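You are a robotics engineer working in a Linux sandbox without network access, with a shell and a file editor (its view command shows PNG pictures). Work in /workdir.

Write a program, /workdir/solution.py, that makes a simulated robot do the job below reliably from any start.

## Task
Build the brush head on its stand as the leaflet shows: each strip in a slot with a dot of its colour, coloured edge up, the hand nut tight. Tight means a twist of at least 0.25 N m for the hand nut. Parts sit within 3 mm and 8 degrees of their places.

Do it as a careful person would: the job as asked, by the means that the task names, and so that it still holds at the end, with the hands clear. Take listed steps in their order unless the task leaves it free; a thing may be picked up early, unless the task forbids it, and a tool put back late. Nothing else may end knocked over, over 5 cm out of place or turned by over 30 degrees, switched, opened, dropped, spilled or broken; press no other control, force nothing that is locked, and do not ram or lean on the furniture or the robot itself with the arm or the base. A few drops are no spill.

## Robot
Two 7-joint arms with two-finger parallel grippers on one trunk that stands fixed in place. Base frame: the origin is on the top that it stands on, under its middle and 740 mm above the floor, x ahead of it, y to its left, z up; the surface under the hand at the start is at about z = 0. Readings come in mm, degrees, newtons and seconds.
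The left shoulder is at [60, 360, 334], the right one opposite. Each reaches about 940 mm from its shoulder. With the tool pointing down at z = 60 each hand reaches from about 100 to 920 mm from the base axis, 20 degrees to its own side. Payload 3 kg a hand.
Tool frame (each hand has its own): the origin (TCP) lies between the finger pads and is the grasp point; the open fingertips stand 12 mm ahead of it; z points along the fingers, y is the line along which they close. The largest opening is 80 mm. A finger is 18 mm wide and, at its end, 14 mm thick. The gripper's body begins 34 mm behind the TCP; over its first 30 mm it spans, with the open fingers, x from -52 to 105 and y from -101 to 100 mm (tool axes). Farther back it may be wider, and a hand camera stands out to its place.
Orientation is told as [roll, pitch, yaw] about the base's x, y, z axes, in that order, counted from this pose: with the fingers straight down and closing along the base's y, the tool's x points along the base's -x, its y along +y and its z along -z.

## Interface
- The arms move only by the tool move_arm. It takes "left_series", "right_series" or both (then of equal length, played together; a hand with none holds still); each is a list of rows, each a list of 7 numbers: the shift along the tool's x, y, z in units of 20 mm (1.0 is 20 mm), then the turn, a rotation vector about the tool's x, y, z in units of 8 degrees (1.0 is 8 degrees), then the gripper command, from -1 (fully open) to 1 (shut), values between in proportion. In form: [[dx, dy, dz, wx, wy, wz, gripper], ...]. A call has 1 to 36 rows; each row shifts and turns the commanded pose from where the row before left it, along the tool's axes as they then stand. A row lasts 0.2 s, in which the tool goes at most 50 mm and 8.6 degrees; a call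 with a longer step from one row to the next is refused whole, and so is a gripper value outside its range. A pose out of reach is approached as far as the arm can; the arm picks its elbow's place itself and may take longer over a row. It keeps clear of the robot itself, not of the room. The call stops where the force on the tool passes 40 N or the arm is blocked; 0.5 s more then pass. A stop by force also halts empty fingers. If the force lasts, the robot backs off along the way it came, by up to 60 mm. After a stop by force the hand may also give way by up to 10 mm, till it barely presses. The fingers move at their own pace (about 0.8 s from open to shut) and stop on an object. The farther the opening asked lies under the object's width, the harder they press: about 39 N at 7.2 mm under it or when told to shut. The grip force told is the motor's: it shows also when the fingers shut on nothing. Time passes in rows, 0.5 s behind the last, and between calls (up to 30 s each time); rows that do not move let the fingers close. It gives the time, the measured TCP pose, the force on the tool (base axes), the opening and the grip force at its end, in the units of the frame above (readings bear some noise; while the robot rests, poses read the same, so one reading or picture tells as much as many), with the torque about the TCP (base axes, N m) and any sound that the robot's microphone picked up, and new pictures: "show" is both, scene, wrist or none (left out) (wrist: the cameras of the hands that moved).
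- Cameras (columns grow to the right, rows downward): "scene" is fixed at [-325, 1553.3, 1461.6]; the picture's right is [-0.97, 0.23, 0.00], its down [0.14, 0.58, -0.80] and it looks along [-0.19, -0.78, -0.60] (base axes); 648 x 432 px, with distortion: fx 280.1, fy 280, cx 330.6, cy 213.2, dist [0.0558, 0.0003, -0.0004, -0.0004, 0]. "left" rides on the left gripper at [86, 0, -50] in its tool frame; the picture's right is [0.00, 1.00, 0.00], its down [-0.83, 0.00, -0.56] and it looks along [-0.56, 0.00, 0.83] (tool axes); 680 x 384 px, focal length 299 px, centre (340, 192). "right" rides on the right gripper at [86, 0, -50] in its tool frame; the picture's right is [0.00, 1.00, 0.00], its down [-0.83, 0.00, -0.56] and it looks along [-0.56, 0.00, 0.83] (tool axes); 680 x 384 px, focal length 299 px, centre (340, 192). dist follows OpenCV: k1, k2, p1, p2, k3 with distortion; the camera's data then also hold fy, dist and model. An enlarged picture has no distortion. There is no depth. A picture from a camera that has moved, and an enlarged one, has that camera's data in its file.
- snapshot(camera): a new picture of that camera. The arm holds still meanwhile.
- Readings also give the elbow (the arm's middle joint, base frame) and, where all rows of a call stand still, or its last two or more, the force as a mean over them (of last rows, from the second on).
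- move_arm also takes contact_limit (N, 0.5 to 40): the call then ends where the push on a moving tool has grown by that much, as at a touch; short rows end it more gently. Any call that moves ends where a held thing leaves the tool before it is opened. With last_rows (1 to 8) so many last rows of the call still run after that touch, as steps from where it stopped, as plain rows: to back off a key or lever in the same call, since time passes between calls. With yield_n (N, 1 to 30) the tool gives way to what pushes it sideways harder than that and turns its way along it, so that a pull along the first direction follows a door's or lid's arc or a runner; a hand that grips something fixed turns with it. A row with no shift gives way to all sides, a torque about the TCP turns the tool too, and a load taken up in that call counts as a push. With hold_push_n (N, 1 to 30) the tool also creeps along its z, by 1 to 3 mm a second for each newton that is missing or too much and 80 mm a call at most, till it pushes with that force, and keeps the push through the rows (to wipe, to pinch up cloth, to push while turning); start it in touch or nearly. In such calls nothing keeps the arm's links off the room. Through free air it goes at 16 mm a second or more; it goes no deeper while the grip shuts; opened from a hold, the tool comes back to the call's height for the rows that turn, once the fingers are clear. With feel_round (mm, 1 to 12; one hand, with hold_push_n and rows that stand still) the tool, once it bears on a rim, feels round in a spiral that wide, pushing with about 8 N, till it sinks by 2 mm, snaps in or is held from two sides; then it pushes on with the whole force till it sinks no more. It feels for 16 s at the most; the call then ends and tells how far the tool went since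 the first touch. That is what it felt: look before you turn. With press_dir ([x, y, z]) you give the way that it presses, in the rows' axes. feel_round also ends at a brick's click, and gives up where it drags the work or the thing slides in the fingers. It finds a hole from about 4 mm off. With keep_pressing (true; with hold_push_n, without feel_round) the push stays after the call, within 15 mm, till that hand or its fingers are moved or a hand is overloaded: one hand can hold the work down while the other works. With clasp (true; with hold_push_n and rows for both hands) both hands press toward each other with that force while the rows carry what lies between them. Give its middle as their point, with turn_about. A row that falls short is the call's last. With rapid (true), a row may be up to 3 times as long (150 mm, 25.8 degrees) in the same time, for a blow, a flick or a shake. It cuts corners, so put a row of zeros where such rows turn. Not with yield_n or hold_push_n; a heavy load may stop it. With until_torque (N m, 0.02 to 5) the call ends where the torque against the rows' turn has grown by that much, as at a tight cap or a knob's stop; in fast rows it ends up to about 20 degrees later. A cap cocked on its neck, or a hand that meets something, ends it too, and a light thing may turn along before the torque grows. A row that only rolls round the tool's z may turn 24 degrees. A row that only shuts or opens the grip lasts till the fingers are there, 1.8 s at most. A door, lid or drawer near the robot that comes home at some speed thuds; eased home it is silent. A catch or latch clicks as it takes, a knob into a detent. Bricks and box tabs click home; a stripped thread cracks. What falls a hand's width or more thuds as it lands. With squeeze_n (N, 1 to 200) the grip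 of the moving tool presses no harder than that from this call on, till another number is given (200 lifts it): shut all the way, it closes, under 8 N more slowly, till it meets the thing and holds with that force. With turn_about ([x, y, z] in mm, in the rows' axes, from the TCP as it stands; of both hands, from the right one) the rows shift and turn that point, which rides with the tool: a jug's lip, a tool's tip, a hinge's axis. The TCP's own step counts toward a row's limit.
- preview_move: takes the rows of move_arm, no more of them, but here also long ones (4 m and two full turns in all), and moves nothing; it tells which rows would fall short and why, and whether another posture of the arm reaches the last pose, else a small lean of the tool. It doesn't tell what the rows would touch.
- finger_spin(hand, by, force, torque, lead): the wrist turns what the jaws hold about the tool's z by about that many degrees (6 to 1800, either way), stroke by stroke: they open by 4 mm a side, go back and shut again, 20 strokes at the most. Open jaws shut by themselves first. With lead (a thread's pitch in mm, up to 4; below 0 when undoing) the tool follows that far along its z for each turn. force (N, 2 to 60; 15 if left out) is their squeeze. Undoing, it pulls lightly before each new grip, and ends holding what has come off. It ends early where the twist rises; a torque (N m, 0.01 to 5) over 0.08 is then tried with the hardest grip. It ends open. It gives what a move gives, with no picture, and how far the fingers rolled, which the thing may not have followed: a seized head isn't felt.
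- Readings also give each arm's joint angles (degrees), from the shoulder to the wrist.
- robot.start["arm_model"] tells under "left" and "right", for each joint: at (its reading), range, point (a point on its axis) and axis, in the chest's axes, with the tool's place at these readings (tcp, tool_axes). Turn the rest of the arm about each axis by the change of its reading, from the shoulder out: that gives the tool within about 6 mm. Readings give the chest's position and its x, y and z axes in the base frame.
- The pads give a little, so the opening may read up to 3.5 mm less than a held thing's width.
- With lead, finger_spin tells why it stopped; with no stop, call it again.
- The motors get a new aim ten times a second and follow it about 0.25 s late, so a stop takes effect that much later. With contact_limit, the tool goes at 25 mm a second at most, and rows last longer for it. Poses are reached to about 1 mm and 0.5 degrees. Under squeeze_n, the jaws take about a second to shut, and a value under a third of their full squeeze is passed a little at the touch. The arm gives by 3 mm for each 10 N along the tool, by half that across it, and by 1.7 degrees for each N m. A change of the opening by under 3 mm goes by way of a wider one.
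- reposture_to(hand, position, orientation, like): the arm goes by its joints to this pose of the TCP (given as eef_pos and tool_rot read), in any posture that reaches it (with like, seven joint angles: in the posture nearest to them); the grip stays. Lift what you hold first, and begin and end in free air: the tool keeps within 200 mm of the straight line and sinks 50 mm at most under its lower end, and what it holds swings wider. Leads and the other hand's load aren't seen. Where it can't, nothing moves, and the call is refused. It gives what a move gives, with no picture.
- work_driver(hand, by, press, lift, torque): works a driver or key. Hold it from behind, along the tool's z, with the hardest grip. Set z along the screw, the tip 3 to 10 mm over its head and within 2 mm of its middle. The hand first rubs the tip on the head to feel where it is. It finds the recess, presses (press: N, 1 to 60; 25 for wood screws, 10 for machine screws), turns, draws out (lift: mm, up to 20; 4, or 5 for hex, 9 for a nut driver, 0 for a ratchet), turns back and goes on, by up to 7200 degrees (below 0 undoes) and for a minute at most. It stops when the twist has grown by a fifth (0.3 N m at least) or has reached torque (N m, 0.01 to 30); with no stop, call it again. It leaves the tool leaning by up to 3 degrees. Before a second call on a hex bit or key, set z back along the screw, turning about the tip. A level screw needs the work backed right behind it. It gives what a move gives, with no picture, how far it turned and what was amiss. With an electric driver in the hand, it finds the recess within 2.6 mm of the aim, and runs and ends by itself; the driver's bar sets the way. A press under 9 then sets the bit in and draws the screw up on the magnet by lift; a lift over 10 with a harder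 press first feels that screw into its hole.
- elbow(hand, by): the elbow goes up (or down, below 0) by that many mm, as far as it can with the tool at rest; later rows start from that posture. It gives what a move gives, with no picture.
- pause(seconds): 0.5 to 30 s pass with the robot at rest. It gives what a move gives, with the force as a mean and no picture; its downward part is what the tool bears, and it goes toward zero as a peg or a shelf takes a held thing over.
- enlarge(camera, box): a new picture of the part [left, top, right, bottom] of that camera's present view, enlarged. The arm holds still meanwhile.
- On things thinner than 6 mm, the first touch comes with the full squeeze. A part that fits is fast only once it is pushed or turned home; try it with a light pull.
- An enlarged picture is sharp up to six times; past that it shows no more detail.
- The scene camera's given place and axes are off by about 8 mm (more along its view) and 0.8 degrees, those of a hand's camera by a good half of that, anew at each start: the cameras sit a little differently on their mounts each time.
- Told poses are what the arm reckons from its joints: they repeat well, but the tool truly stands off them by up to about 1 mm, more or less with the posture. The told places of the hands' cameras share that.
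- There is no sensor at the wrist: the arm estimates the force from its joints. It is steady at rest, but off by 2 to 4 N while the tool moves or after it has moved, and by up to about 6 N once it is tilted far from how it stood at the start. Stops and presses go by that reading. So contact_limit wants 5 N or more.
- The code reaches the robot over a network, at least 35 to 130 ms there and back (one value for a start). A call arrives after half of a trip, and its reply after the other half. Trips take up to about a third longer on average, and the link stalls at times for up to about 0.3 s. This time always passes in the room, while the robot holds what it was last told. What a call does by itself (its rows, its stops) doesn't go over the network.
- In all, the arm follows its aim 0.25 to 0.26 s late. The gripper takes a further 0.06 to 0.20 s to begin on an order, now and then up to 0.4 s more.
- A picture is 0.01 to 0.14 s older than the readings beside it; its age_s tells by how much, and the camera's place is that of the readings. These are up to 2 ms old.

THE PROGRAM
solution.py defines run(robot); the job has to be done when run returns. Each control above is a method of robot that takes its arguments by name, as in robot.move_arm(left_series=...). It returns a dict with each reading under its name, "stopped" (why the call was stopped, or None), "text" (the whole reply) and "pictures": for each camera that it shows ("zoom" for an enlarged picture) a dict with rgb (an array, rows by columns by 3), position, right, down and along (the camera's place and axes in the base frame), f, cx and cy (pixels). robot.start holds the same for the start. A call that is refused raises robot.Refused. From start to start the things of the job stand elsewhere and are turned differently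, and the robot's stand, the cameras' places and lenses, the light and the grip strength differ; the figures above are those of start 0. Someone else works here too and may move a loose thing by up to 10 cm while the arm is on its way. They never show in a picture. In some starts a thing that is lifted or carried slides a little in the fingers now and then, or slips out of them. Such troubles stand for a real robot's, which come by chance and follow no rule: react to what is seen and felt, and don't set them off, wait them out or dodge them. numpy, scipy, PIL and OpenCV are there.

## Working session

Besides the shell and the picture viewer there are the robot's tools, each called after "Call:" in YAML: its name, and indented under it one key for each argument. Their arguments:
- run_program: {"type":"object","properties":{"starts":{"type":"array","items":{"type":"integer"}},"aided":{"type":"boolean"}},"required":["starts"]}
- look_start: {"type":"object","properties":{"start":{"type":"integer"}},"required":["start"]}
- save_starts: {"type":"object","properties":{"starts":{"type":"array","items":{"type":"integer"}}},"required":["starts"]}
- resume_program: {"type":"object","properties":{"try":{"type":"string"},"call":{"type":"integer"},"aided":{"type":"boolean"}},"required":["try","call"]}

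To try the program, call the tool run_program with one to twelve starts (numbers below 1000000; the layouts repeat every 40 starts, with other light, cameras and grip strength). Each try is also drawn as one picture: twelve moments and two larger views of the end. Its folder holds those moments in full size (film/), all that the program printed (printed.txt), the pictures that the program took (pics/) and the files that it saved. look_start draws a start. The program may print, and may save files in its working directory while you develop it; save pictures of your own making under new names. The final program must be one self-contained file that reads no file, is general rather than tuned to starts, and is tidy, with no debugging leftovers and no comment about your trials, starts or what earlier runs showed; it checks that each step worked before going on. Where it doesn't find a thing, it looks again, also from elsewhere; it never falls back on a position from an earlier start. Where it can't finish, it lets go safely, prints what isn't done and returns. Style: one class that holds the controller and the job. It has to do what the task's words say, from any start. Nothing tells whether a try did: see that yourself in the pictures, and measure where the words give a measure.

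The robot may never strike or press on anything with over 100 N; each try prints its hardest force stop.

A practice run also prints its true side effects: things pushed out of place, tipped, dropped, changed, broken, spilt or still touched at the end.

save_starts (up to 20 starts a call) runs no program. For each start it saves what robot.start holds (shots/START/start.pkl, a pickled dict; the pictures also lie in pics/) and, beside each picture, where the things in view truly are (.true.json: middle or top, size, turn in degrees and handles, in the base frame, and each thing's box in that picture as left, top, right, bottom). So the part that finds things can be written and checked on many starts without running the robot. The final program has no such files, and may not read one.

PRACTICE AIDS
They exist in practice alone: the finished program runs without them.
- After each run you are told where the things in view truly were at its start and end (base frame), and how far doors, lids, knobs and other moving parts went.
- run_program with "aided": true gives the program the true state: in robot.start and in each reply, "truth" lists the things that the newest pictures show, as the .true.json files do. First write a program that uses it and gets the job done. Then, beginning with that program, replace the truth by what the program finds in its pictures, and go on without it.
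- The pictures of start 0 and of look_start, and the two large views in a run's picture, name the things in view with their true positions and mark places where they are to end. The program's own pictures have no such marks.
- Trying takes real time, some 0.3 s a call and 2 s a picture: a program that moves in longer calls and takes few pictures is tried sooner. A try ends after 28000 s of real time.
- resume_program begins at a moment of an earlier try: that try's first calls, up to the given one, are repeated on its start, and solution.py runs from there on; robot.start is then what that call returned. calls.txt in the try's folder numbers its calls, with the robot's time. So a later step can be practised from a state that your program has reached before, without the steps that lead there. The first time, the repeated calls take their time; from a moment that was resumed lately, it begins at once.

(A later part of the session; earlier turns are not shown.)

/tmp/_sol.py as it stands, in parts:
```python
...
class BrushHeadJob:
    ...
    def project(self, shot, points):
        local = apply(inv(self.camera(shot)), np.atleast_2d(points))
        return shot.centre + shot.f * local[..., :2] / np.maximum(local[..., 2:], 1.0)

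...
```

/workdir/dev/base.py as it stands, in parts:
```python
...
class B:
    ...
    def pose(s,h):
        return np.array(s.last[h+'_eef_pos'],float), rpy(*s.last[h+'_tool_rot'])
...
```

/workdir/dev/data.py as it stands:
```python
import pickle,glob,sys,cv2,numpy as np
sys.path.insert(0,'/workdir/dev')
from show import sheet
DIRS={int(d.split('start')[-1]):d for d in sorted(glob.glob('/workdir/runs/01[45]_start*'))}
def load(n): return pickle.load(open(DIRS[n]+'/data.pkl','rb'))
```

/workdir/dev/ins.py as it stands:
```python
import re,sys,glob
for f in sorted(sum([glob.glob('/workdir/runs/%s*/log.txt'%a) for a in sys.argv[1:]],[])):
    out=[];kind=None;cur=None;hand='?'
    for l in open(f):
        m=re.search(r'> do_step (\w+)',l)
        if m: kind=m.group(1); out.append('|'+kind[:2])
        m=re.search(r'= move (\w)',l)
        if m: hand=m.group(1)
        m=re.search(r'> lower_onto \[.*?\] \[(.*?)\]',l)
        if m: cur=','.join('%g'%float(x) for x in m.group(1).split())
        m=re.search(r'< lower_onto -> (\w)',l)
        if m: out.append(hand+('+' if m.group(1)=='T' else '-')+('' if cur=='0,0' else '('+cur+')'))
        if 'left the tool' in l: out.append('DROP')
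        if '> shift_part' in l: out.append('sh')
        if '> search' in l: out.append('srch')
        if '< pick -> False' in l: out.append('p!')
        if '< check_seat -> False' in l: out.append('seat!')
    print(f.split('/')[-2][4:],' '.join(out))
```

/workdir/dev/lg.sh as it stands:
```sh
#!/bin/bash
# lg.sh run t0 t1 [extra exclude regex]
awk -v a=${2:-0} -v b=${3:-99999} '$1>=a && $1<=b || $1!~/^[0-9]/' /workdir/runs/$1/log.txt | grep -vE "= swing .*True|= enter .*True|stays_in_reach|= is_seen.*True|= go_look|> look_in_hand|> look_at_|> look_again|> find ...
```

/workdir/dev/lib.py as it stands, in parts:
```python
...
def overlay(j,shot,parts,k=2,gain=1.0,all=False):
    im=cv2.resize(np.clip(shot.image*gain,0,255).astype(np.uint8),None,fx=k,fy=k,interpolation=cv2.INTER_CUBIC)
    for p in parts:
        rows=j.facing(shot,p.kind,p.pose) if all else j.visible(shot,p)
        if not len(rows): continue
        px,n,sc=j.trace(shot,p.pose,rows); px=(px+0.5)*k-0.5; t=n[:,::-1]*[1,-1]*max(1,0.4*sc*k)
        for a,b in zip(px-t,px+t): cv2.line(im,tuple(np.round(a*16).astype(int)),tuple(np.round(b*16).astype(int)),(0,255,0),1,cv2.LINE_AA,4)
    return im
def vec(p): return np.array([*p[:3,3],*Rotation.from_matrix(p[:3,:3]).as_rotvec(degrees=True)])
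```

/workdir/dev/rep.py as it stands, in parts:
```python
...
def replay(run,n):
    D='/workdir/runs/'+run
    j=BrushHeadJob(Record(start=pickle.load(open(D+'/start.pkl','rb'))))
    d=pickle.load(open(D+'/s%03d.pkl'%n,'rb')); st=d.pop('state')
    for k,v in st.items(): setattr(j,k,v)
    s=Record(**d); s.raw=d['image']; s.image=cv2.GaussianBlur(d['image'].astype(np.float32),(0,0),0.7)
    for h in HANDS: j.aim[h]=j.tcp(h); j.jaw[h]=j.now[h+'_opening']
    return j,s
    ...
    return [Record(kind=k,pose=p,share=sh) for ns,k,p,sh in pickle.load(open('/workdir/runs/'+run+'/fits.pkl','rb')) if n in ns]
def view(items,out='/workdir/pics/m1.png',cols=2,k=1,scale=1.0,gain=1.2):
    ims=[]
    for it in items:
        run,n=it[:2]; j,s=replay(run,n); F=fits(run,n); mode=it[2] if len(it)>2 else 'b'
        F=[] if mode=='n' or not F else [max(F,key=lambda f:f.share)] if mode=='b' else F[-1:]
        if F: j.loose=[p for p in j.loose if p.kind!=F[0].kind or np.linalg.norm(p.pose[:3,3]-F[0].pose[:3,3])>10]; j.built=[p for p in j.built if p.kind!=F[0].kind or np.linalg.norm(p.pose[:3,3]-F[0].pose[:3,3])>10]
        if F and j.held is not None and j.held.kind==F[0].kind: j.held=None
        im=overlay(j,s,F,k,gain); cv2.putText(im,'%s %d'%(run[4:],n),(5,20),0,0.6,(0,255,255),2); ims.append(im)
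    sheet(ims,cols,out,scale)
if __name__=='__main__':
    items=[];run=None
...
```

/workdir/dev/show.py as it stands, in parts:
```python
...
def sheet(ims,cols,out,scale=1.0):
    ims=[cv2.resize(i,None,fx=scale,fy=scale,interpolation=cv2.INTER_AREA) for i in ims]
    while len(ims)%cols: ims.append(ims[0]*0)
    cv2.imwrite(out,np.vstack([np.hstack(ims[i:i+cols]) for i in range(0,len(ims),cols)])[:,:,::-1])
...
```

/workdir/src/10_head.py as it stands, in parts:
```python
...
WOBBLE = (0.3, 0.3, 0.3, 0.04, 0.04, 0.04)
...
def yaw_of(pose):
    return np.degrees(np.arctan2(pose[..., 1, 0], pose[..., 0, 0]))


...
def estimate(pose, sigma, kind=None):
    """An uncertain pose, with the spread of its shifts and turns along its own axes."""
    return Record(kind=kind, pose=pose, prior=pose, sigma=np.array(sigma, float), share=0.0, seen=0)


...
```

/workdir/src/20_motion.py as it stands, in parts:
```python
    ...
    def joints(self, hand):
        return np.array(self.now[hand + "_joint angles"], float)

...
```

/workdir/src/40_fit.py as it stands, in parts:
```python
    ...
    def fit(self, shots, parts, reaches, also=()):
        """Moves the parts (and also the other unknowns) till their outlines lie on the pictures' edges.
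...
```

View /workdir/runs/018_start5/film.png

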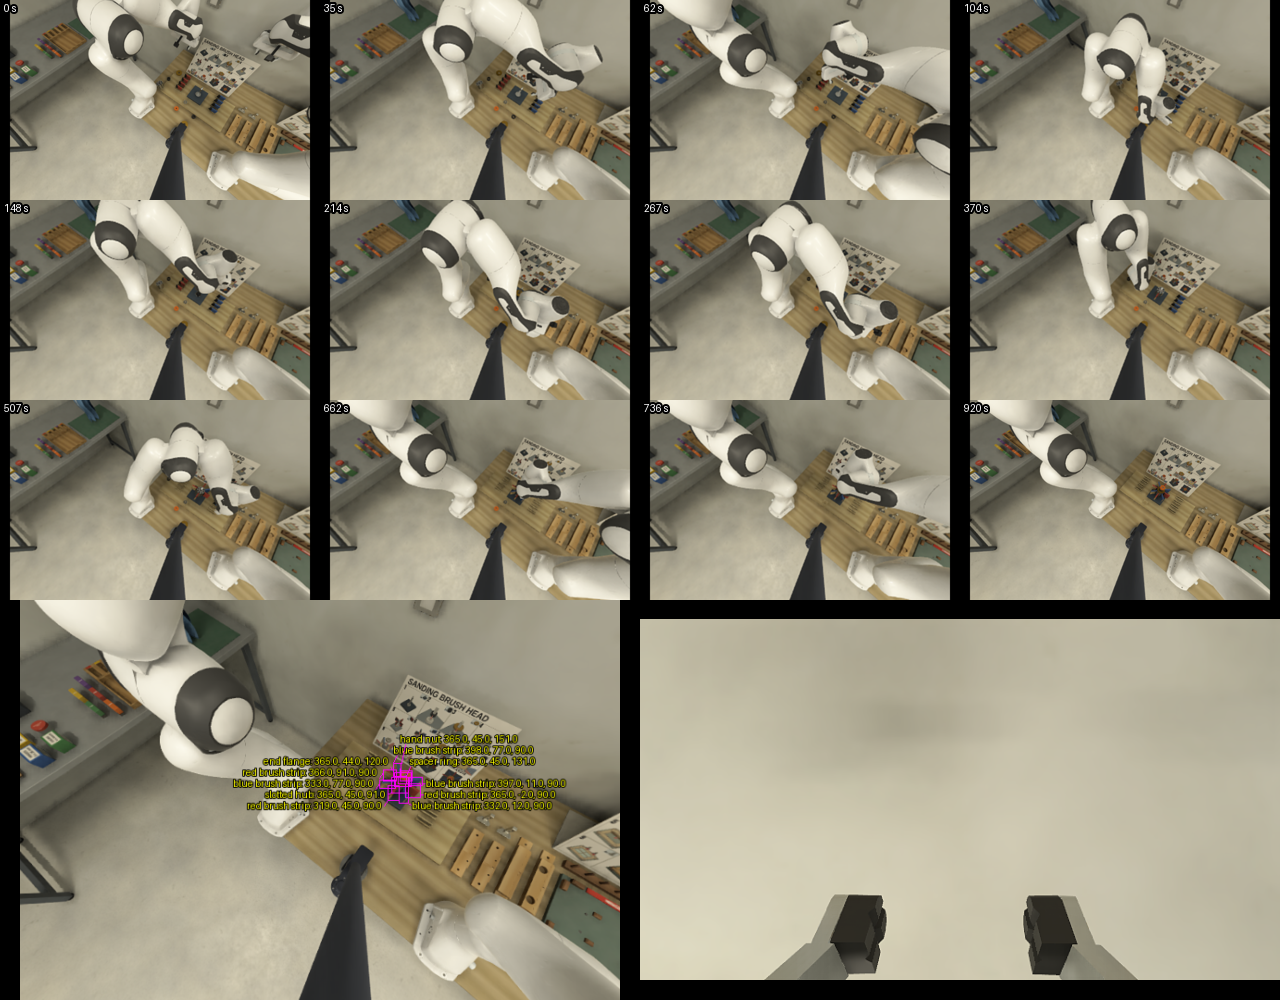

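```bash
cd /workdir && W=220 dev/lg.sh 018_start1 660 725 | head -70; grep -n "reposture" runs/018_start1/calls.txt | sed -n '60,90p' | cut -c1-330
```

```text
 664.1 532 = move left [366.1 95.4 145.2] 1.80 -> True ([366.3, 95.0, 146.0], [-0.3, -0.7, 0.1])
 665.7 533 = move left [366.1 95.4 130.6] 3.50 -> True ([366.4, 95.0, 131.5], [-2.0, -1.2, 0.5])
 665.7 533 < lower_onto -> True
 665.7 533 > leave_on_stand <flange [437.9 376.1 16.5] t0 y1 s1.00/64> <way left c9 [366.2 94.3 130.7] lean0 yaw16> [364.9 94.5 120.1]
 670.4 537 > check_seat left flange [364.9 94.5 120.1]
 670.4 538 fit [105] <flange [365.2 94.2 120.7] t0 y152 s0.82/59> d [-0.4 0 0.6 -0.4 0.1 2.3] err [-0.8 -0.8 0.7] t0
 670.4 538 < find_on_stand -> <flange [365.2 94.2 120.7] t0 y152 s0.82/59>
 670.4 538 < check_seat -> True
 670.4 538 < leave_on_stand -> True
 670.4 538 < mount_held -> True
 670.4 538 < do_step -> None
 670.4 538 > do_step ring
 670.4 538 > search ring 1 [365.2 94.1 122.4] 1
 673.4 541 > examine ring [628 384 14.]
 673.4 542 ! reposture_to stopped (left hand): the force on the tool passed its limit at 40 N (the readings are from after the stop); the commanded pose is now the measured one [] [603.3, 209.9, 307.1] [-0.9, -1.3, 0.6] 
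 675.6 543 ! reposture_to stopped (left hand): the arm was blocked; the commanded pose is now the measured one [] [603.6, 210.1, 308.2] [-1.0, -2.3, -0.1] 67.3
 676.5 543 = swing left [-2.5 33.7 -0 75.2 -0 96.7 -0.1] [683.3 386.9 280.2] -> False
 676.5 543 = enter <way left c5 [683.3 386.9 280.2] lean26 yaw2> -> False
 676.5 544 ! reposture_to stopped (left hand): the arm was blocked; the commanded pose is now the measured one [] [605.4, 211.1, 312.2] [-0.9, -1.0, 0.4] 67.3
 677.5 544 = swing left [-9.9 31.1 3.2 79.8 7.1 93.3 19.4] [676.9 410 280.2] -> False
 677.5 544 = enter <way left c10 [676.9 410 280.2] lean26 yaw27> -> False
 677.5 545 ! reposture_to stopped (left hand): the arm was blocked (hand on something outside); the commanded pose is now the measured one [] [605.6, 212.6, 312.6] [-1.4, -1.7, 1.4] 67.3
 678.4 546 ! reposture_to stopped (left hand): the arm was blocked; the commanded pose is now the measured one [] [605.5, 213.0, 313.5] [-1.9, 0.7, 1.2] 67.3
 679.3 546 = swing left [5 31.2 -3.2 79.7 -7.1 93.3 -19.5] [679.4 363.2 280.2] -> False
 679.3 546 = enter <way left c10 [679.4 363.2 280.2] lean26 yaw-23> -> False
 679.3 546 < examine -> None
 679.3 546 > examine ring [658 -50 14.]
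 679.3 547 ! reposture_to stopped (left hand): the arm was blocked (hand on something outside); the commanded pose is now the measured one [] [605.1, 213.0, 314.5] [-2.0, -1.6, 1.9] 67.3
 680.2 547 = swing left [34.4 40.7 -0 63.5 -0 86.4 -0 ] [645.6 -40.8 285.5] -> False
 680.2 547 = enter <way left c11 [645.6 -40.8 285.5] lean11 yaw-34> -> False
 687.1 551 fit [107] <ring [670.6 -52.1 20.5] t84 y89 s0.50/44> d [-0.4 -1.3 1.1 0.5 -5.9 -0.1] err [305.6 -147.1 -29.5] t0
 687.1 551 fit [107] <ring [670.6 -52.1 20.5] t96 y89 s0.50/44> d [-0.4 1.3 -1.1 0.5 5.9 0.1] err [305.6 -147.1 -29.5] t0
 687.1 551 fit [107] <ring [670.5 -52.1 20.3] t84 y81 s0.43/42> d [-0.3 -0.8 1.4 -14.4 -5.9 -0.1] err [305.5 -147.1 -29.7] t0
 687.1 551 fit [107] <ring [670.5 -52.1 20.3] t96 y81 s0.43/42> d [-0.3 0.8 -1.4 -14.4 5.9 0.1] err [305.5 -147.1 -29.7] t0
 687.1 551 fit [107] <ring [670.9 -52.1 20.6] t84 y84 s0.49/43> d [-0.5 -1.5 2.6 15.4 -5.9 -1.3] err [305.9 -147.1 -29.4] t0
 687.1 551 fit [107] <ring [670.9 -52.1 20.6] t96 y84 s0.49/43> d [-0.5 1.5 -2.6 15.4 5.9 1.3] err [305.9 -147.1 -29.4] t0
 687.1 551 fit [107] <ring [660.9 -50.6 8 ] t0 y-0 s0.05/85> d [1.4 -1.3 -0 -0 0 -0.2] err [295.9 -145.6 -42 ] t0
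 687.1 551 = is_seen <shot 107> <ring [660.9 -50.6 8 ] t0 y-0 s0.05/85> -> False
 687.1 551 < examine -> None
 687.1 551 > examine ring [514 312 14.]
 693.5 555 fit [108] <ring [511.6 296.4 27.7] t92 y-140 s0.53/44> d [-11.9 -7.8 -0.7 0.4 2.2 -1.9] err [220.6 -55.6 7.7] t0
 693.5 555 fit [108] <ring [511.6 296.4 27.7] t88 y-140 s0.53/44> d [-11.9 7.8 0.7 0.4 -2.2 1.9] err [220.6 -55.6 7.7] t0
 693.5 555 fit [108] <ring [513.9 301.6 30.2] t90 y25 s0.47/44> d [-14.1 0.4 0.1 1.6 0.2 -0.2] err [222.9 -50.4 10.2] t0
 693.5 555 fit [108] <ring [513.9 301.6 30.2] t90 y25 s0.47/44> d [-14.1 -0.4 -0.1 1.6 -0.2 0.2] err [222.9 -50.4 10.2] t0
 693.5 555 fit [108] <ring [513.7 305 25.3] t86 y145 s0.46/42> d [-9.1 -0.2 0.6 -0.8 -3.7 -4.5] err [222.7 -47 5.3] t0
 693.5 555 fit [108] <ring [513.7 305 25.3] t94 y145 s0.46/42> d [-9.1 0.2 -0.6 -0.8 3.7 4.5] err [222.7 -47 5.3] t0
 693.5 555 = is_seen <shot 108> <ring [511.6 296.4 27.7] t88 y-140 s0.53/44> -> False
 693.5 555 < examine -> None
 697.0 558 > examine ring [292 364 14.]
 700.5 561 fit [110] <ring [293.1 360.1 14.5] t14 y-122 s0.46/84> d [-0.7 -0 2.4 -4 -1.5 -2 ] err [2.1 8.1 -5.5] t0
 700.5 561 fit [110] <ring [292.3 354.8 20.1] t22 y-121 s0.63/88> d [-2.5 0.1 4.6 -0.6 -8.4 -0.9] err [1.3 2.8 0.1] t0
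 700.5 561 fit [110] <ring [290.2 354.3 15.2] t17 y-62 s0.66/86> d [-0.9 1 3.7 7.8 0.1 -1.6] err [-0.8 2.3 -4.8] t0
 700.5 561 fit [110] <ring [292.4 357.9 6.8] t9 y0 s0.48/66> d [2.4 -0.1 -4.4 0.8 -6.3 0.3] err [1.4 5.9 -13.2] t0
 700.5 561 fit [110] <ring [294.7 357.7 11.3] t11 y123 s0.41/67> d [0.5 -0.8 -0.8 -7.7 -6.4 2.1] err [3.7 5.7 -8.7] t0
 700.5 561 fit [110] <ring [291.2 355.1 20 ] t21 y-91 s0.61/88> d [-1.9 -0 5 3.9 -9.3 -0.8] err [0.2 3.1 0 ] t0
 700.5 561 fit [110] <ring [290.5 353.2 20 ] t0 y-64 s0.34/64> d [1.3 -0.5 -0 0 -0 -2.1] err [-0.5 1.2 -0 ] t0
 700.5 561 = is_seen <shot 110> <ring [290.2 354.3 15.2] t17 y-62 s0.66/86> -> False
 700.5 561 < examine -> None
 700.5 561 > examine ring [408 472 14.]
 703.9 564 fit [111] <ring [405 471.3 15.3] t91 y90 s0.39/44> d [0 1.4 -1.8 -0.1 1.1 -0 ] err [114 119.3 -4.7] t0
 703.9 564 fit [111] <ring [405 471.3 15.3] t89 y90 s0.39/44> d [0 -1.4 1.8 -0.1 -1.1 0 ] err [114 119.3 -4.7] t0
 703.9 564 fit [111] <ring [410.7 486.9 17.5] t91 y120 s0.37/43> d [-0 -0.1 -3.7 -4.2 15.9 -0 ] err [119.7 134.9 -2.5] t0
 703.9 564 fit [111] <ring [395.7 471.3 17 ] t89 y96 s0.36/42> d [0.1 4 3.3 4.1 14 -0.5] err [104.7 119.3 -3 ] t0
 703.9 564 fit [111] <ring [403.6 469.9 17.2] t90 y-13 s0.33/42> d [-0.1 -1.2 2.3 -12 15.2 -0.2] err [112.6 117.9 -2.8] t0
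 703.9 564 fit [111] <ring [404.9 470.5 16.1] t91 y-102 s0.36/44> d [-0.8 -0.4 2.1 -12.8 1.3 0.1] err [113.9 118.5 -3.9] t0
 703.9 564 fit [111] <ring [407.8 471.2 8 ] t0 y0 s0.06/64> d [-0.2 -0.7 0 0 0 0 ] err [116.8 119.2 -12 ] t0
 703.9 564 = is_seen <shot 111> <ring [407.8 471.2 8 ] t0 y0 s0.06/64> -> False
 703.9 564 < examine -> None
 703.9 564 > examine ring [518 312 14.]
 706.4 567 fit [112] <ring [511.6 305 17.6] t93 y179 s0.57/44> d [-2.4 0.5 -0.7 0.4 2.9 0 ] err [220.6 -47 -2.4] t0
454:454 563.0 s reposture_to
462:462 572.1 s reposture_to
470:470 584.2 s reposture_to
471:471 587.3 s reposture_to
479:479 595.8 s reposture_to
480:480 599.1 s reposture_to
493:493 614.4 s reposture_to
509:509 634.5 s reposture_to
510:510 638.5 s reposture_to
523:523 654.8 s reposture_to
539:539 672.6 s reposture_to
542:542 675.6 s reposture_to
543:543 676.5 s reposture_to
544:544 677.5 s reposture_to
545:545 678.4 s reposture_to
546:546 679.3 s reposture_to
547:547 680.2 s reposture_to
548:548 683.2 s reposture_to
549:549 686.4 s reposture_to
552:552 690.0 s reposture_to
553:553 692.8 s reposture_to
556:556 696.2 s reposture_to
559:559 699.7 s reposture_to
562:562 703.1 s reposture_to
565:565 705.7 s reposture_to
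568:568 709.2 s reposture_to
571:571 713.8 s reposture_to
574:574 718.1 s reposture_to
575:575 720.3 s reposture_to
576:576 721.3 s reposture_to
577:577 722.2 s reposture_to
```

View /workdir/runs/018_start1/film.png

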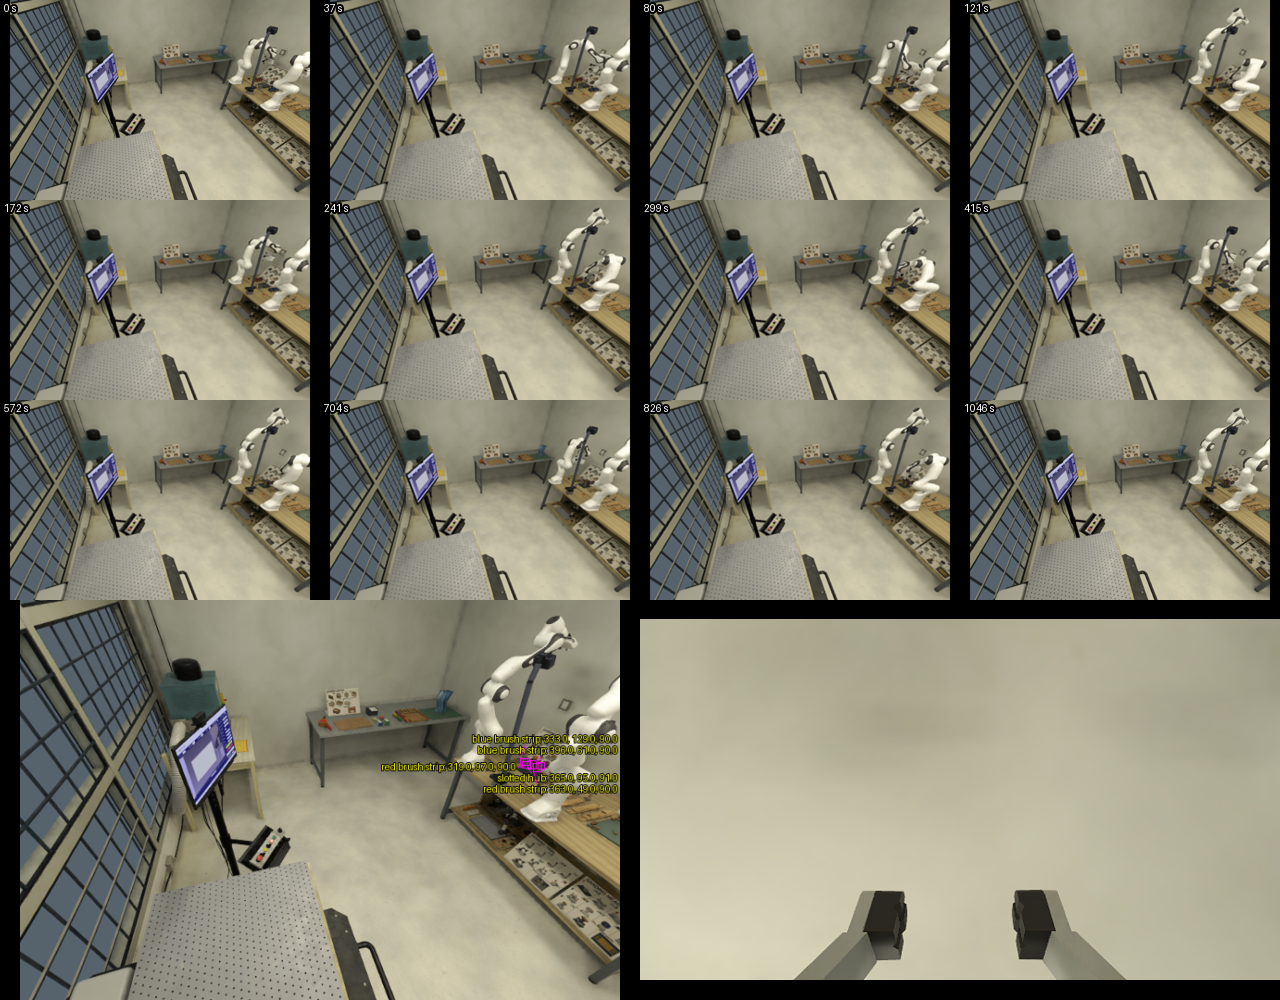

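```bash
cd /workdir && sed -i "s/m=re.search(r'> lower_onto \\\\\[\.\*?\\\\\] \\\\\[(\.\*?)\\\\\]',l)/m=None/; s/cur=None;hand/cur='0,0';hand/" dev/ins.py && python3 dev/ins.py 018; W=200 dev/lg.sh 018_start1 708 730 "fit" | head -40; cd dev; cat lib.py | head -60; python3 - <<'E'
from rep import *
for n in (106,107,113,114,115):
    j,s=replay('018_start1',n); print(n,s.hand,s.tool[:3,3],s.tool[:3,2],s.tool[:3,0], j.now[s.hand+'_joint angles'])
E
```

```text
start1 |ri r+ |fl p! srch r+ |hu r+ |re r- r+ |re r+ |re l+ |re l+ |bl l+ |bl l+ |bl p! l+ |bl p! sh p! p! sh p! r+ |fl l+ |ri srch srch r+ |wa r- r+ |nu l+
start14 sh |ri l+ |fl l+ |hu DROP p! srch l+ |re DROP p! srch r+ |re r+ |re l+ |re r+ |bl l+ |bl l+ |bl p! l+ |bl l- l+ |fl r- r+ |ri r+ |wa r+ |nu p! srch p! l+
start16 |ri l+ |fl r+ |hu r+ |re r+ |re r+ |re l+ |re r+ |bl l+ |bl l+ |bl l+ |bl l- l+ |fl l+ |ri r+ |wa r+ |nu r+
start2 |ri sh r+ |fl l+ |hu r+ |re r+ |re l+ |re l+ |re r+ |bl l+ |bl l+ |bl p! l+ |bl l+ |fl l+ |ri p! srch DROP srch l+ |wa r+ |nu l+
start4 
start5 |ri l+ |fl l+ |hu sh l+ |re r+ |re l+ |re l+ |re r+ |bl l+ |bl l+ |bl p! l+ |bl l+ |fl l+ |ri r+ |wa r- r+ |nu r+
 710.0 570 > examine ring [36 28 14.]
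 714.5 573 = is_seen <shot 114> <ring [35.9 27.8 8 ] t0 y-0 s0.06/64> -> False
 714.5 573 < examine -> None
 714.5 573 > examine ring [666 -112 14.]
 718.1 575 ! reposture_to stopped (right hand): the force on the tool passed its limit at 93 N (the readings are from after the stop); the commanded pose is now the measured one [] [703.5, -228.7, 540
 721.3 577 ! reposture_to stopped (right hand): the force on the tool passed its limit at 40 N (the readings are from after the stop); the commanded pose is now the measured one [] [702.8, -207.5, 534
 722.2 577 = swing right [9.5 46.2 6.9 64.6 12.1 88.7 40.5] [715.3 -138.3 220.8] -> False
 722.2 577 = enter <way right c15 [715.3 -138.3 220.8] lean26 yaw-28> -> False
 722.2 578 ! reposture_to stopped (right hand): the force on the tool passed its limit at 40 N (the readings are from after the stop); the commanded pose is now the measured one [] [701.9, -202.8, 523
 726.6 582 = is_seen <shot 115> <ring [667.5 -111.4 8 ] t0 y0 s0.00/86> -> False
 726.6 582 < examine -> None
 726.6 582 > examine ring [36 -16 14.]
import glob,sys,pickle,time
sys.path.insert(0,'/workdir/dev')
from data import *
_src='\n'.join(open(f).read() for f in sorted(glob.glob('/workdir/src/*.py')))
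open('/tmp/_sol.py','w').write(_src)
exec(compile(_src,'/tmp/_sol.py','exec'))
np.set_printoptions(precision=2,suppress=True,linewidth=170)
KIND={'end flange':'flange','hand nut':'nut','slotted hub':'hub','spacer ring':'ring','thick washer':'washer','red brush strip':'red','blue brush strip':'blue','dressing stand':'stand'}
def job(d):
    j=BrushHeadJob(Record(start=d['start']))
    shots=[];last=None
    for s in d['shots']:
        r=Record(**s); r.raw=s['image']; r.image=cv2.GaussianBlur(s['image'].astype(np.float32),(0,0),0.7)
        r.wobble=last.wobble if last is not None and np.allclose(last.told,r.told,atol=0.02) else estimate(np.eye(4),WOBBLE)
        shots.append(r); last=r
    return j,shots
def true(d,kind): return [t for t in d['truth'] if KIND.get(t['name'])==kind]
def overlay(j,shot,parts,k=2,gain=1.0,all=False):
    im=cv2.resize(np.clip(shot.image*gain,0,255).astype(np.uint8),None,fx=k,fy=k,interpolation=cv2.INTER_CUBIC)
    for p in parts:
        rows=j.facing(shot,p.kind,p.pose) if all else j.visible(shot,p)
        if not len(rows): continue
        px,n,sc=j.trace(shot,p.pose,rows); px=(px+0.5)*k-0.5; t=n[:,::-1]*[1,-1]*max(1,0.4*sc*k)
        for a,b in zip(px-t,px+t): cv2.line(im,tuple(np.round(a*16).astype(int)),tuple(np.round(b*16).astype(int)),(0,255,0),1,cv2.LINE_AA,4)
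    return im
def vec(p): return np.array([*p[:3,3],*Rotation.from_matrix(p[:3,:3]).as_rotvec(degrees=True)])
106 left [407.3  58.5 316.5] [-0.33  0.28 -0.9 ] [-0.68  0.59  0.43] [44.1, 1.8, -3.2, 116.0, 0.3, 87.9, -0.2]
107 right [644.6 -58.1 286.6] [-0.16 -0.09 -0.98] [-0.87 -0.45  0.18] [26.4, 28.3, 1.3, 83.6, -0.7, 78.7, 0.4]
113 left [377.  123.3 250.5] [ 0.04  0.09 -0.99] [0.36 0.93 0.1 ] [35.9, -18.9, 2.7, 151.7, -6.3, 49.0, -68.5]
114 left [ 56.4 -23.5 220.6] [-0.15  0.4  -0.9 ] [-0.32  0.84  0.43] [81.0, -4.7, 6.1, 139.4, 8.6, 69.9, 13.1]
115 right [ 652.  -118.1  286.6] [-0.17 -0.07 -0.98] [-0.91 -0.37  0.19] [21.5, 24.8, 0.8, 89.1, -0.3, 76.9, 0.4]
```

```bash
cd /workdir/dev; python3 - <<'E'
from rep import *
ims=[]
for run,n in (('018_start1',1),('018_start1',2),('018_start1',7),('018_start1',13),('018_start5',1),('018_start5',13)):
    j,s=replay(run,n); j2,_=replay(run,20); j.lens=j2.lens
    im=np.clip(s.image*1.2,0,255).astype(np.uint8).copy()
    for x in (600,650,700,750,800):
        pts=j.project(s,np.array([[x,y,0] for y in range(-600,900,50)],float))
        cv2.polylines(im,[np.round(pts).astype(np.int32)],False,(0,255,0) if x%100==0 else (255,0,0),1)
    ims.append(im)
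sheet(ims,2,'/workdir/pics/m1.png',1)
E
```

```text
(no output)
```

View /workdir/pics/m1.png

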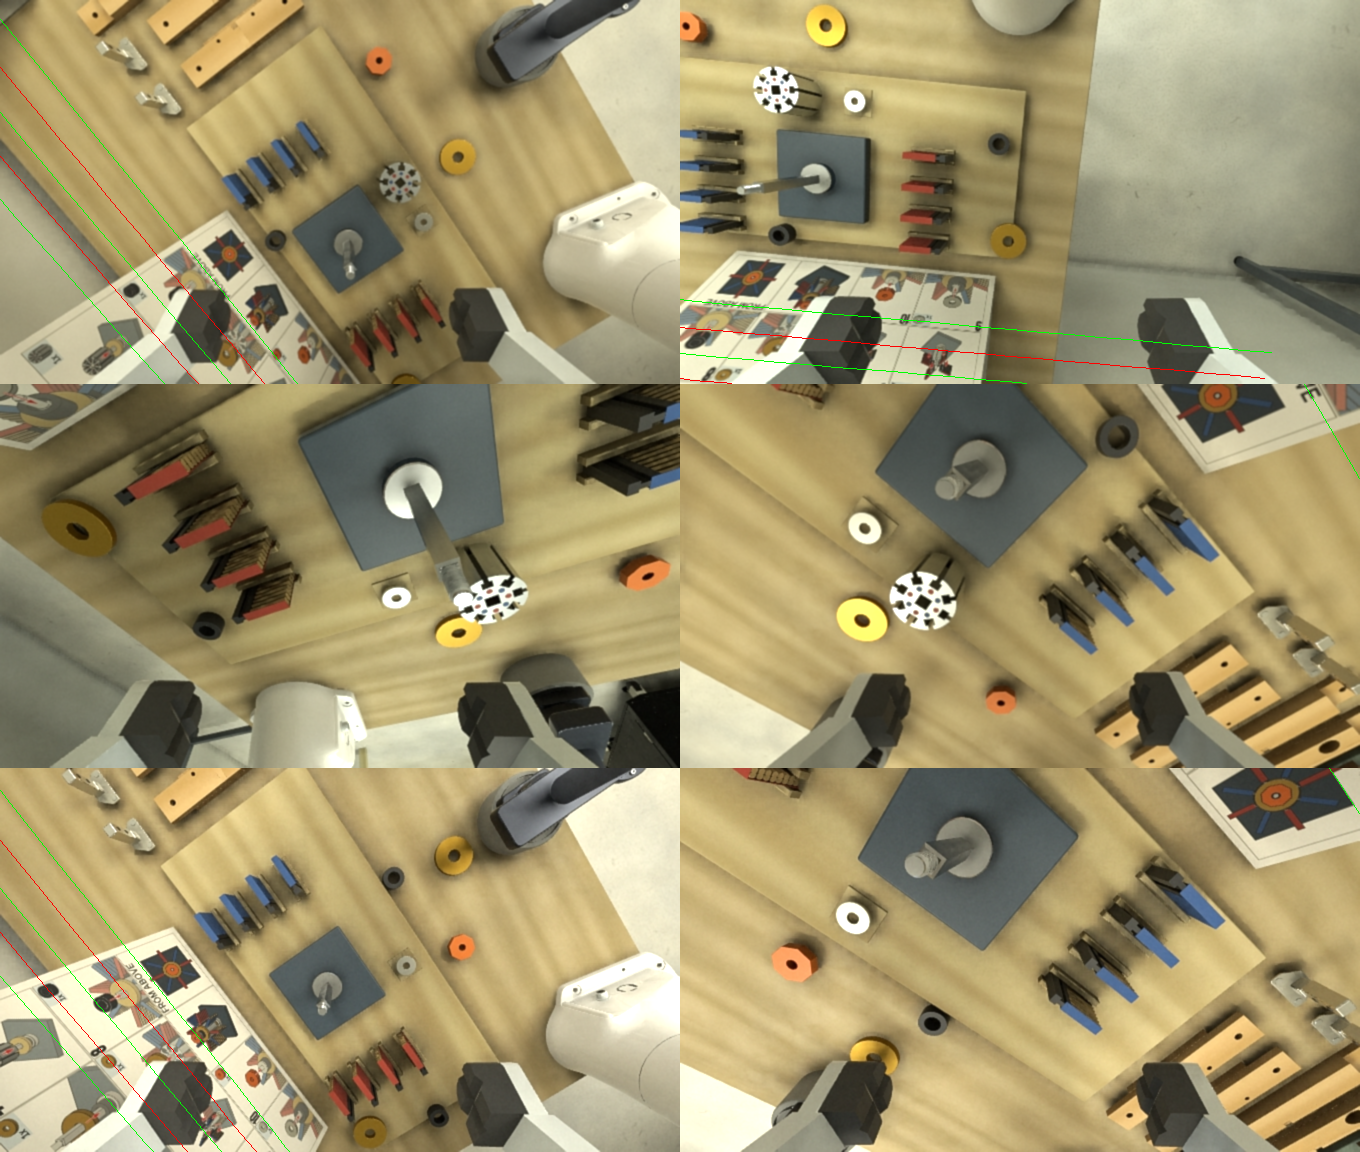

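```bash
cd /workdir; W=200 dev/lg.sh 018_start1 0 135 | grep -v "= move" | head -70; echo; W=200 dev/lg.sh 018_start4 0 135 | head -30; cd dev; python3 rep.py 018_start1 110n 110 018_start4 1n 2n 7n 13n
```

```text
 0.0 0 > survey
 0.0 0 > find_kit
 7.8 8 = spot_kit <shot 1> -> (0.8952691,[364 98 12.])
 14.3 12 = spot_kit <shot 2> -> (0.847878,[364 84 12.])
 14.3 12 = spot_leaflet (<shot 1>,<shot 2>) -> [502.2 128 0 ]
 14.3 12 < find_kit -> (<shot 1>,<shot 2>)
 14.3 12 > calibrate (<shot 1>,<shot 2>)
 65.1 49 < calibrate -> None
 65.1 49 = spot_leaflet [14: <shot 1>] -> [504.4 167.4 0 ]
 65.1 49 = plan_mount left ring [0 0 0.] -> (<way left c9 [365 94.8 127.4] lean0 yaw-30>,<way left c9 [365 94.8 127.4] lean0 yaw150>)
 65.1 49 = plan_mount right ring [0 0 0.] -> (<way right c9 [365 94.8 127.4] lean0 yaw150>,<way right c9 [365 94.8 127.4] lean0 yaw-30>)
 65.1 49 > examine washer [249.9 139.7 22 ]
 65.1 50 fit [15] <washer [249.4 140.1 21 ] t2 y0 s0.97/68> d [0.4 -0 -1 -2.1 0.6 0.3] err [-0.6 0.1 -1 ] t0
 65.1 50 fit [15] <washer [249 141 16.5] t16 y-64 s0.94/64> d [-0.5 0.4 2.7 1.9 1.2 -3.8] err [-1 1 -5.5] t0
 65.1 50 fit [15] <washer [249.1 140.6 16.9] t2 y-4 s0.98/64> d [-0.2 -0.5 3.2 -1.4 -13.6 -4.5] err [-0.9 0.6 -5.1] t0
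 65.1 50 fit [15] <washer [249.1 140.6 16.6] t1 y-124 s1.00/65> d [-0.7 0.8 2.7 1.2 -16 -3.7] err [-0.9 0.6 -5.4] t0
 65.1 50 fit [15] <washer [249.3 140.4 18.3] t2 y-176 s1.00/64> d [-1 0.2 4.3 1.1 -13.9 4.3] err [-0.7 0.4 -3.7] t0
 65.1 50 fit [15] <washer [249.2 140.6 20.6] t17 y-88 s1.00/64> d [-0.8 0.1 3.3 -6.1 -14.3 0.7] err [-0.8 0.6 -1.4] t0
 65.1 50 fit [15] <washer [249.5 140 22 ] t0 y-123 s1.00/64> d [-0 -0 0 0 -0 0.5] err [-0.5 0 0 ] t0
 65.1 50 < examine -> <washer [249.5 140 22 ] t0 y-123 s1.00/64>
 65.1 50 > examine hub [248 60 56.]
 65.1 51 fit [16] <hub [248.6 58.1 38.4] t0 y96 s0.99/216> d [4.6 -3.6 9 -8.8 -12.2 0.1] err [-0.4 0.1 1.4] t0
 65.1 51 fit [16] <hub [248.7 58.2 38.6] t0 y6 s0.99/216> d [-0.1 1.1 2 0.4 -0.1 -2.9] err [-0.3 0.2 1.6] t0
 65.1 51 fit [16] <hub [248.5 58.2 38.4] t0 y6 s0.99/216> d [4.9 -0.4 8.6 -1.6 -14.7 -2.9] err [-0.5 0.2 1.4] t0
 65.1 51 fit [16] <hub [248.7 58.1 38.5] t0 y-174 s0.99/216> d [3.9 -2.3 8.7 -2.2 -14.6 -2.9] err [-0.3 0.1 1.5] t0
 65.1 51 fit [16] <hub [248.7 58.2 38.6] t0 y-84 s0.99/216> d [2.3 -1.4 8.3 -8.7 -11.7 0.1] err [-0.3 0.2 1.6] t0
 65.1 51 fit [16] <hub [245.9 53.3 38 ] t12 y97 s0.93/216> d [4.7 -3.8 6.2 -10.4 -14.2 0.1] err [-3.1 -4.7 1 ] t0
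 65.1 51 fit [16] <hub [248.5 57.9 37.4] t0 y6 s0.99/216> d [0.1 -0.1 0.4 -0 0 0 ] err [-0.5 -0.1 0.4] t0
 65.1 51 < examine -> <hub [248.5 57.9 37.4] t0 y6 s0.99/216>
 65.1 51 > examine flange [440 382 14.]
 76.6 55 fit [17] <flange [438.4 378.5 17.4] t4 y0 s1.00/64> d [0.2 -0.4 1.8 2.7 2.7 0 ] err [-0.6 -0.5 1.4] t0
 76.6 55 fit [17] <flange [438.3 378.4 15.2] t4 y-63 s0.64/64> d [-0.7 -0.1 4.4 -1.4 -11.6 -3.5] err [-0.7 -0.6 -0.8] t0
 76.6 55 fit [17] <flange [438.4 378.4 15.3] t3 y63 s0.86/64> d [-0.7 0.2 4.5 2.8 -15.5 3.1] err [-0.6 -0.6 -0.7] t0
 76.6 55 fit [17] <flange [438.4 378.4 15.2] t3 y-123 s0.73/64> d [-0.3 -0.5 4.3 -2.7 -14.1 -3.2] err [-0.6 -0.6 -0.8] t0
 76.6 55 fit [17] <flange [438.4 378.4 15.7] t3 y117 s0.94/64> d [-0.4 0.5 4.8 1.7 -18 -3.2] err [-0.6 -0.6 -0.3] t0
 76.6 55 fit [17] <flange [438.3 378.4 15.4] t3 y-177 s0.86/64> d [-0.3 0.5 4.5 -2.3 -17.3 3.1] err [-0.7 -0.6 -0.6] t0
 76.6 55 fit [17] <flange [438.4 378.4 16.4] t0 y-1 s1.00/64> d [0.1 -0.1 0.4 0 0 -1.5] err [-0.6 -0.6 0.4] t0
 76.6 55 < examine -> <flange [438.4 378.4 16.4] t0 y-1 s1.00/64>
 76.6 55 > examine flange [150 88 14.]
 80.5 58 fit [18] <flange [146.3 88.3 4.7] t4 y0 s1.00/64> d [-0.4 0.3 0.8 1.9 3.6 -0.1] err [-0.7 0.3 0.7] t0
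 80.5 58 fit [18] <flange [146.5 88.3 9.4] t3 y-64 s0.98/64> d [0.9 -0.3 -1.3 -0.4 -11.8 -4.5] err [-0.5 0.3 5.4] t0
 80.5 58 fit [18] <flange [146.4 88.2 6.4] t4 y66 s1.00/64> d [1.2 0.5 -4.4 2.9 -14.1 6.1] err [-0.6 0.2 2.4] t0
 80.5 58 fit [18] <flange [146.5 88.2 9.3] t1 y-176 s0.98/64> d [1.6 0.1 -1.3 -0.2 -16.4 4.5] err [-0.5 0.2 5.3] t0
 80.5 58 fit [18] <flange [146.5 88.2 9.2] t2 y125 s1.00/64> d [0.8 0.1 -1.6 1.2 -15.7 5.4] err [-0.5 0.2 5.2] t0
 80.5 58 fit [18] <flange [146.5 88.2 8.9] t3 y-125 s0.98/64> d [1.1 0.3 -1.7 -2.4 -15.4 -5.1] err [-0.5 0.2 4.9] t0
 80.5 58 fit [18] <flange [146.4 88.2 4 ] t0 y0 s0.98/64> d [0.1 -0.1 0 0 0 0.4] err [-0.6 0.2 0 ] t0
 80.5 58 < examine -> <flange [146.4 88.2 4 ] t0 y0 s0.98/64>
 80.5 58 > examine nut [170 -100 14.]
 88.6 62 fit [19] <nut [169.2 -103.3 9.8] t4 y3 s0.98/64> d [0.4 -0.6 2.3 -3.4 -2.2 3.3] err [0.2 -0.3 1.8] t0
 88.6 62 fit [19] <nut [168.7 -102.3 10.2] t5 y-42 s0.95/64> d [1.5 -0.6 -2.1 -2.6 -9.2 3.3] err [-0.3 0.7 2.2] t0
 88.6 62 fit [19] <nut [169.4 -103.3 10 ] t5 y-177 s0.95/64> d [2.3 0.7 -2.1 3.1 -11.6 3.7] err [0.4 -0.3 2 ] t0
 88.6 62 fit [19] <nut [168.8 -102.3 10.1] t5 y-87 s0.98/64> d [2 -1.1 -2.2 -9.1 -7.9 2.8] err [-0.2 0.7 2.1] t0
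 88.6 62 fit [19] <nut [169.2 -103.5 10.1] t5 y93 s0.97/64> d [1.5 -1.4 -1.6 -9.4 -7.9 2.7] err [0.2 -0.5 2.1] t0
 88.6 62 fit [19] <nut [169.3 -103.4 10.1] t5 y138 s0.94/64> d [1.9 -0.1 -1.8 -2.8 -9.1 3.3] err [0.3 -0.4 2.1] t0
 88.6 62 fit [19] <nut [169 -102.9 8.5] t0 y3 s0.98/64> d [-0.3 0.4 0.5 0 -0 -0 ] err [-0 0.1 0.5] t0
 88.6 62 < examine -> <nut [169 -102.9 8.5] t0 y3 s0.98/64>
 88.6 62 > examine ring [468 20 14.]
 93.2 65 fit [20] <ring [459.3 28.9 15.6] t12 y117 s0.47/71> d [1.2 0.9 4.2 11.5 -19.4 -0.8] err [-1.7 -0.1 -4.4] t0
 93.2 65 fit [20] <ring [460.8 28.9 16.7] t3 y-176 s0.77/64> d [0.7 -0.2 4.9 -0.2 -12.2 3.5] err [-0.2 -0.1 -3.3] t0
 93.2 65 fit [20] <ring [459.5 28.7 22.9] t9 y2 s1.00/64> d [-2.4 0.7 2.7 0.5 9.3 2.1] err [-1.5 -0.3 2.9] t0
 93.2 65 fit [20] <ring [459.1 28.7 20.2] t14 y56 s0.65/85> d [-1.2 2.2 8.4 11.5 -5.6 -3.8] err [-1.9 -0.3 0.2] t0
 93.2 65 fit [20] <ring [461.4 29 19 ] t8 y124 s0.80/64> d [-0.9 -1 4.2 -8.4 -27.5 2.6] err [0.4 0 -1 ] t0
 93.2 65 fit [20] <ring [461.5 29.1 18.9] t8 y147 s0.72/64> d [-1.1 -0.7 3.8 -5.3 -24.5 -4.2] err [0.5 0.1 -1.1] t0
 93.2 65 fit [20] <ring [460.6 28.7 20 ] t0 y1 s1.00/64> d [1.2 -0.1 0 0 0 -1.5] err [-0.4 -0.3 0 ] t0
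 93.2 65 < examine -> <ring [460.6 28.7 20 ] t0 y1 s1.00/64>
 93.2 65 > examine ring [282 364 14.]
 100.6 69 fit [21] <ring [291.1 354.8 21.3] t20 y-98 s0.62/88> d [-2.1 0 4.6 4.4 -9.6 -6.8] err [0.1 2.8 1.3] t0
 100.6 69 fit [21] <ring [292.5 357.1 12.4] t9 y-1 s0.39/64> d [1.6 -1.1 -0.4 -7.6 -11.3 -1.5] err [1.5 5.1 -7.6] t0
 100.6 69 fit [21] <ring [291.9 354.4 21.7] t20 y-130 s0.62/87> d [-2.6 -0.3 4.5 -0.2 -9.9 -9.4] err [0.9 2.4 1.7] t0
 100.6 69 fit [21] <ring [291.2 354.3 17 ] t19 y-123 s0.61/88> d [-0.6 -0.8 3.6 -5.8 2.7 -2.5] err [0.2 2.3 -3 ] t0

 0.0 0 > survey
 0.0 0 > find_kit
 6.8 8 = spot_kit <shot 1> -> (0.89162457,[374 96 12.])
 13.0 12 = spot_kit <shot 2> -> (0.84142596,[362 90 12.])
 13.0 12 = spot_leaflet (<shot 1>,<shot 2>) -> [501.4 203.4 0 ]
 13.0 12 < find_kit -> (<shot 1>,<shot 2>)
 13.0 12 > calibrate (<shot 1>,<shot 2>)
 66.0 49 > withdraw
 66.0 49 = holds -> False (80.2, 80.2)
 71.6 50 < withdraw -> None
```

View /workdir/pics/m1.png

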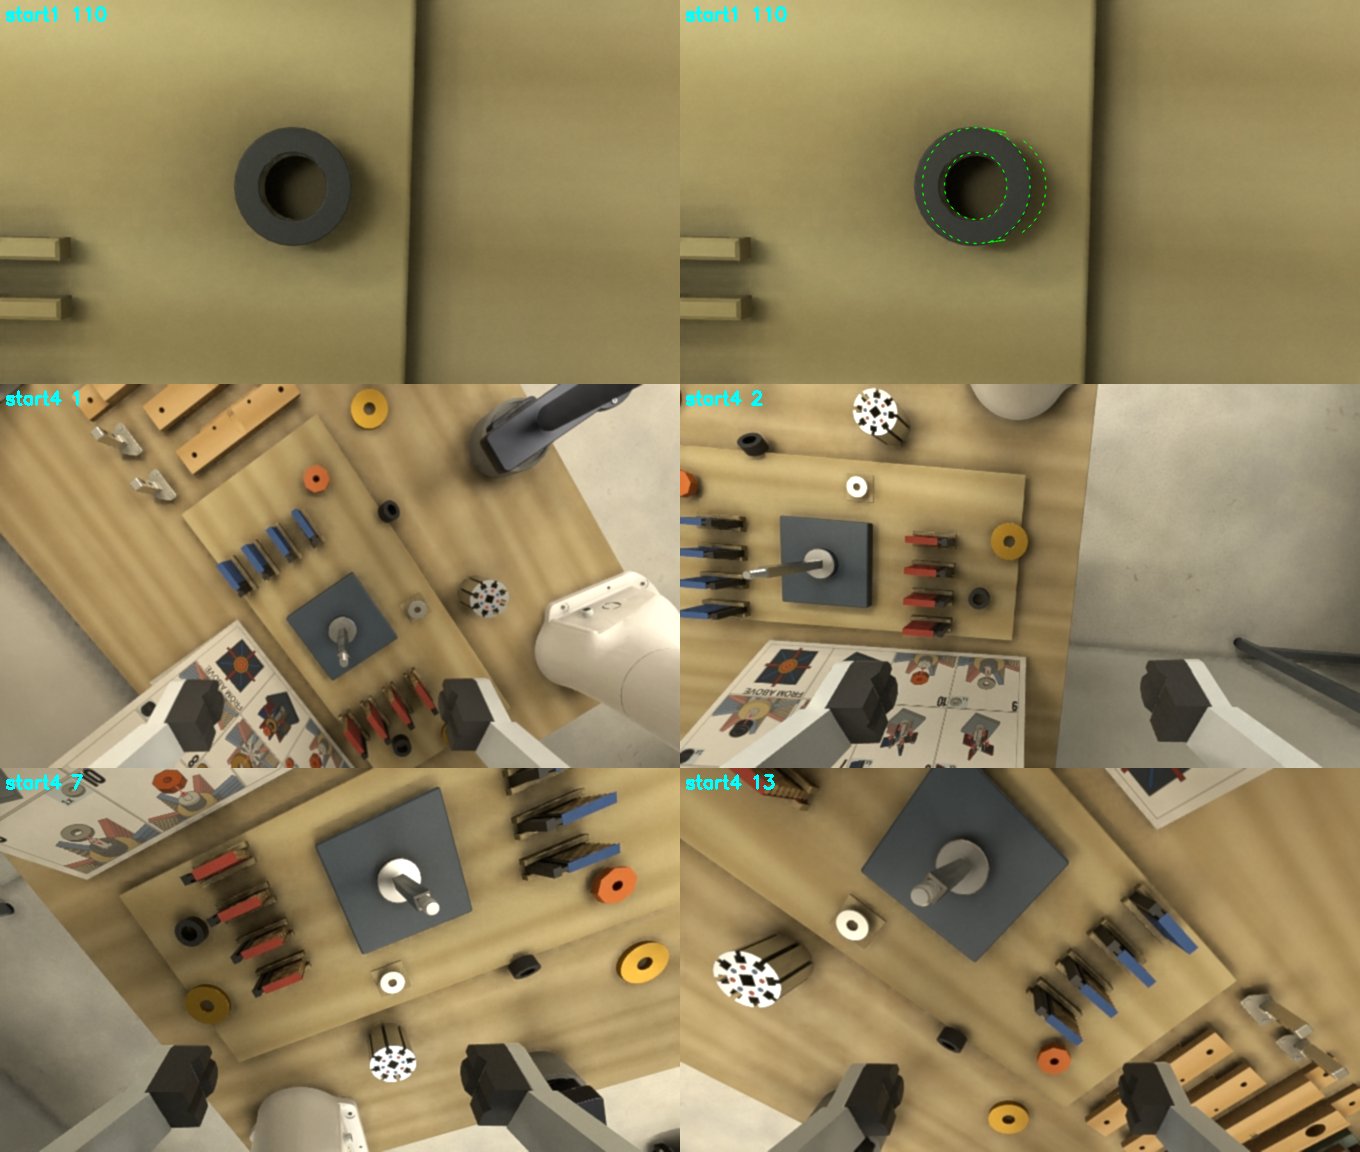

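```bash
cd /workdir/dev; cat > t_cal2.py <<'E'
from rep import *
def load(run):
    D='/workdir/runs/'+run; shots=[]
    for n in range(1,15):
        j,s=replay(run,n); s.wobble=estimate(np.eye(4),WOBBLE); shots.append(s)
    return j,shots
if __name__=='__main__':
    j,shots=load(sys.argv[1]); print(j.stand.pose[:3,3],yaw_of(j.stand.pose))
    cams=list(j.lens.values())+[s.wobble for s in shots]
    ims=[overlay(j,s,[j.stand],1,1.2) for s in shots[:6]]
    for r in (14,14,8,4,2,1):
        j.fit(shots,[j.stand],(r,),cams); print(r,j.stand.pose[:3,3],yaw_of(j.stand.pose),j.stand.share,vec(j.lens['left'].pose),vec(j.lens['right'].pose))
    ims+=[overlay(j,s,[j.stand],1,1.2) for s in shots[2:14:2]]
    sheet(ims,3,'/workdir/pics/m1.png',0.66)
E
python3 t_cal2.py 018_start4
```

```text
[374.  96.  12.] 0.0
14 [371.53  95.64  12.16] -0.20278888025687042 0.3862052 [-1.13  2.2   2.24  0.24  0.19  0.29] [ 0.9   5.28 -5.55  1.2   0.06  0.14]
14 [370.8   95.1   12.01] -0.4982273695640348 0.44986027 [-4.14  1.79  2.07 -0.02  0.74  0.75] [ 1.17  4.91 -7.42  1.23  0.19  0.51]
8 [371.23  94.89  12.05] -0.6781725164465764 0.53220344 [-2.88  2.3   2.35  0.03  0.49  0.86] [ 1.92  2.37 -7.79  0.8   0.04  0.7 ]
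4 [371.32  94.93  12.14] -0.6360389267677925 0.5393378 [-1.78  2.06  3.51  0.02  0.28  0.79] [ 1.83  1.67 -7.64  0.68  0.05  0.7 ]
2 [370.98  94.97  12.23] -0.6540699777466035 0.5208835 [-1.86  1.3   4.36 -0.06  0.25  0.78] [ 1.55  1.37 -7.83  0.65  0.13  0.73]
1 [370.95  95.02  12.27] -0.6602300512539335 0.49673128 [-2.14  0.46  5.08 -0.2   0.28  0.85] [ 1.44  1.19 -8.28  0.6   0.12  0.7 ]
```

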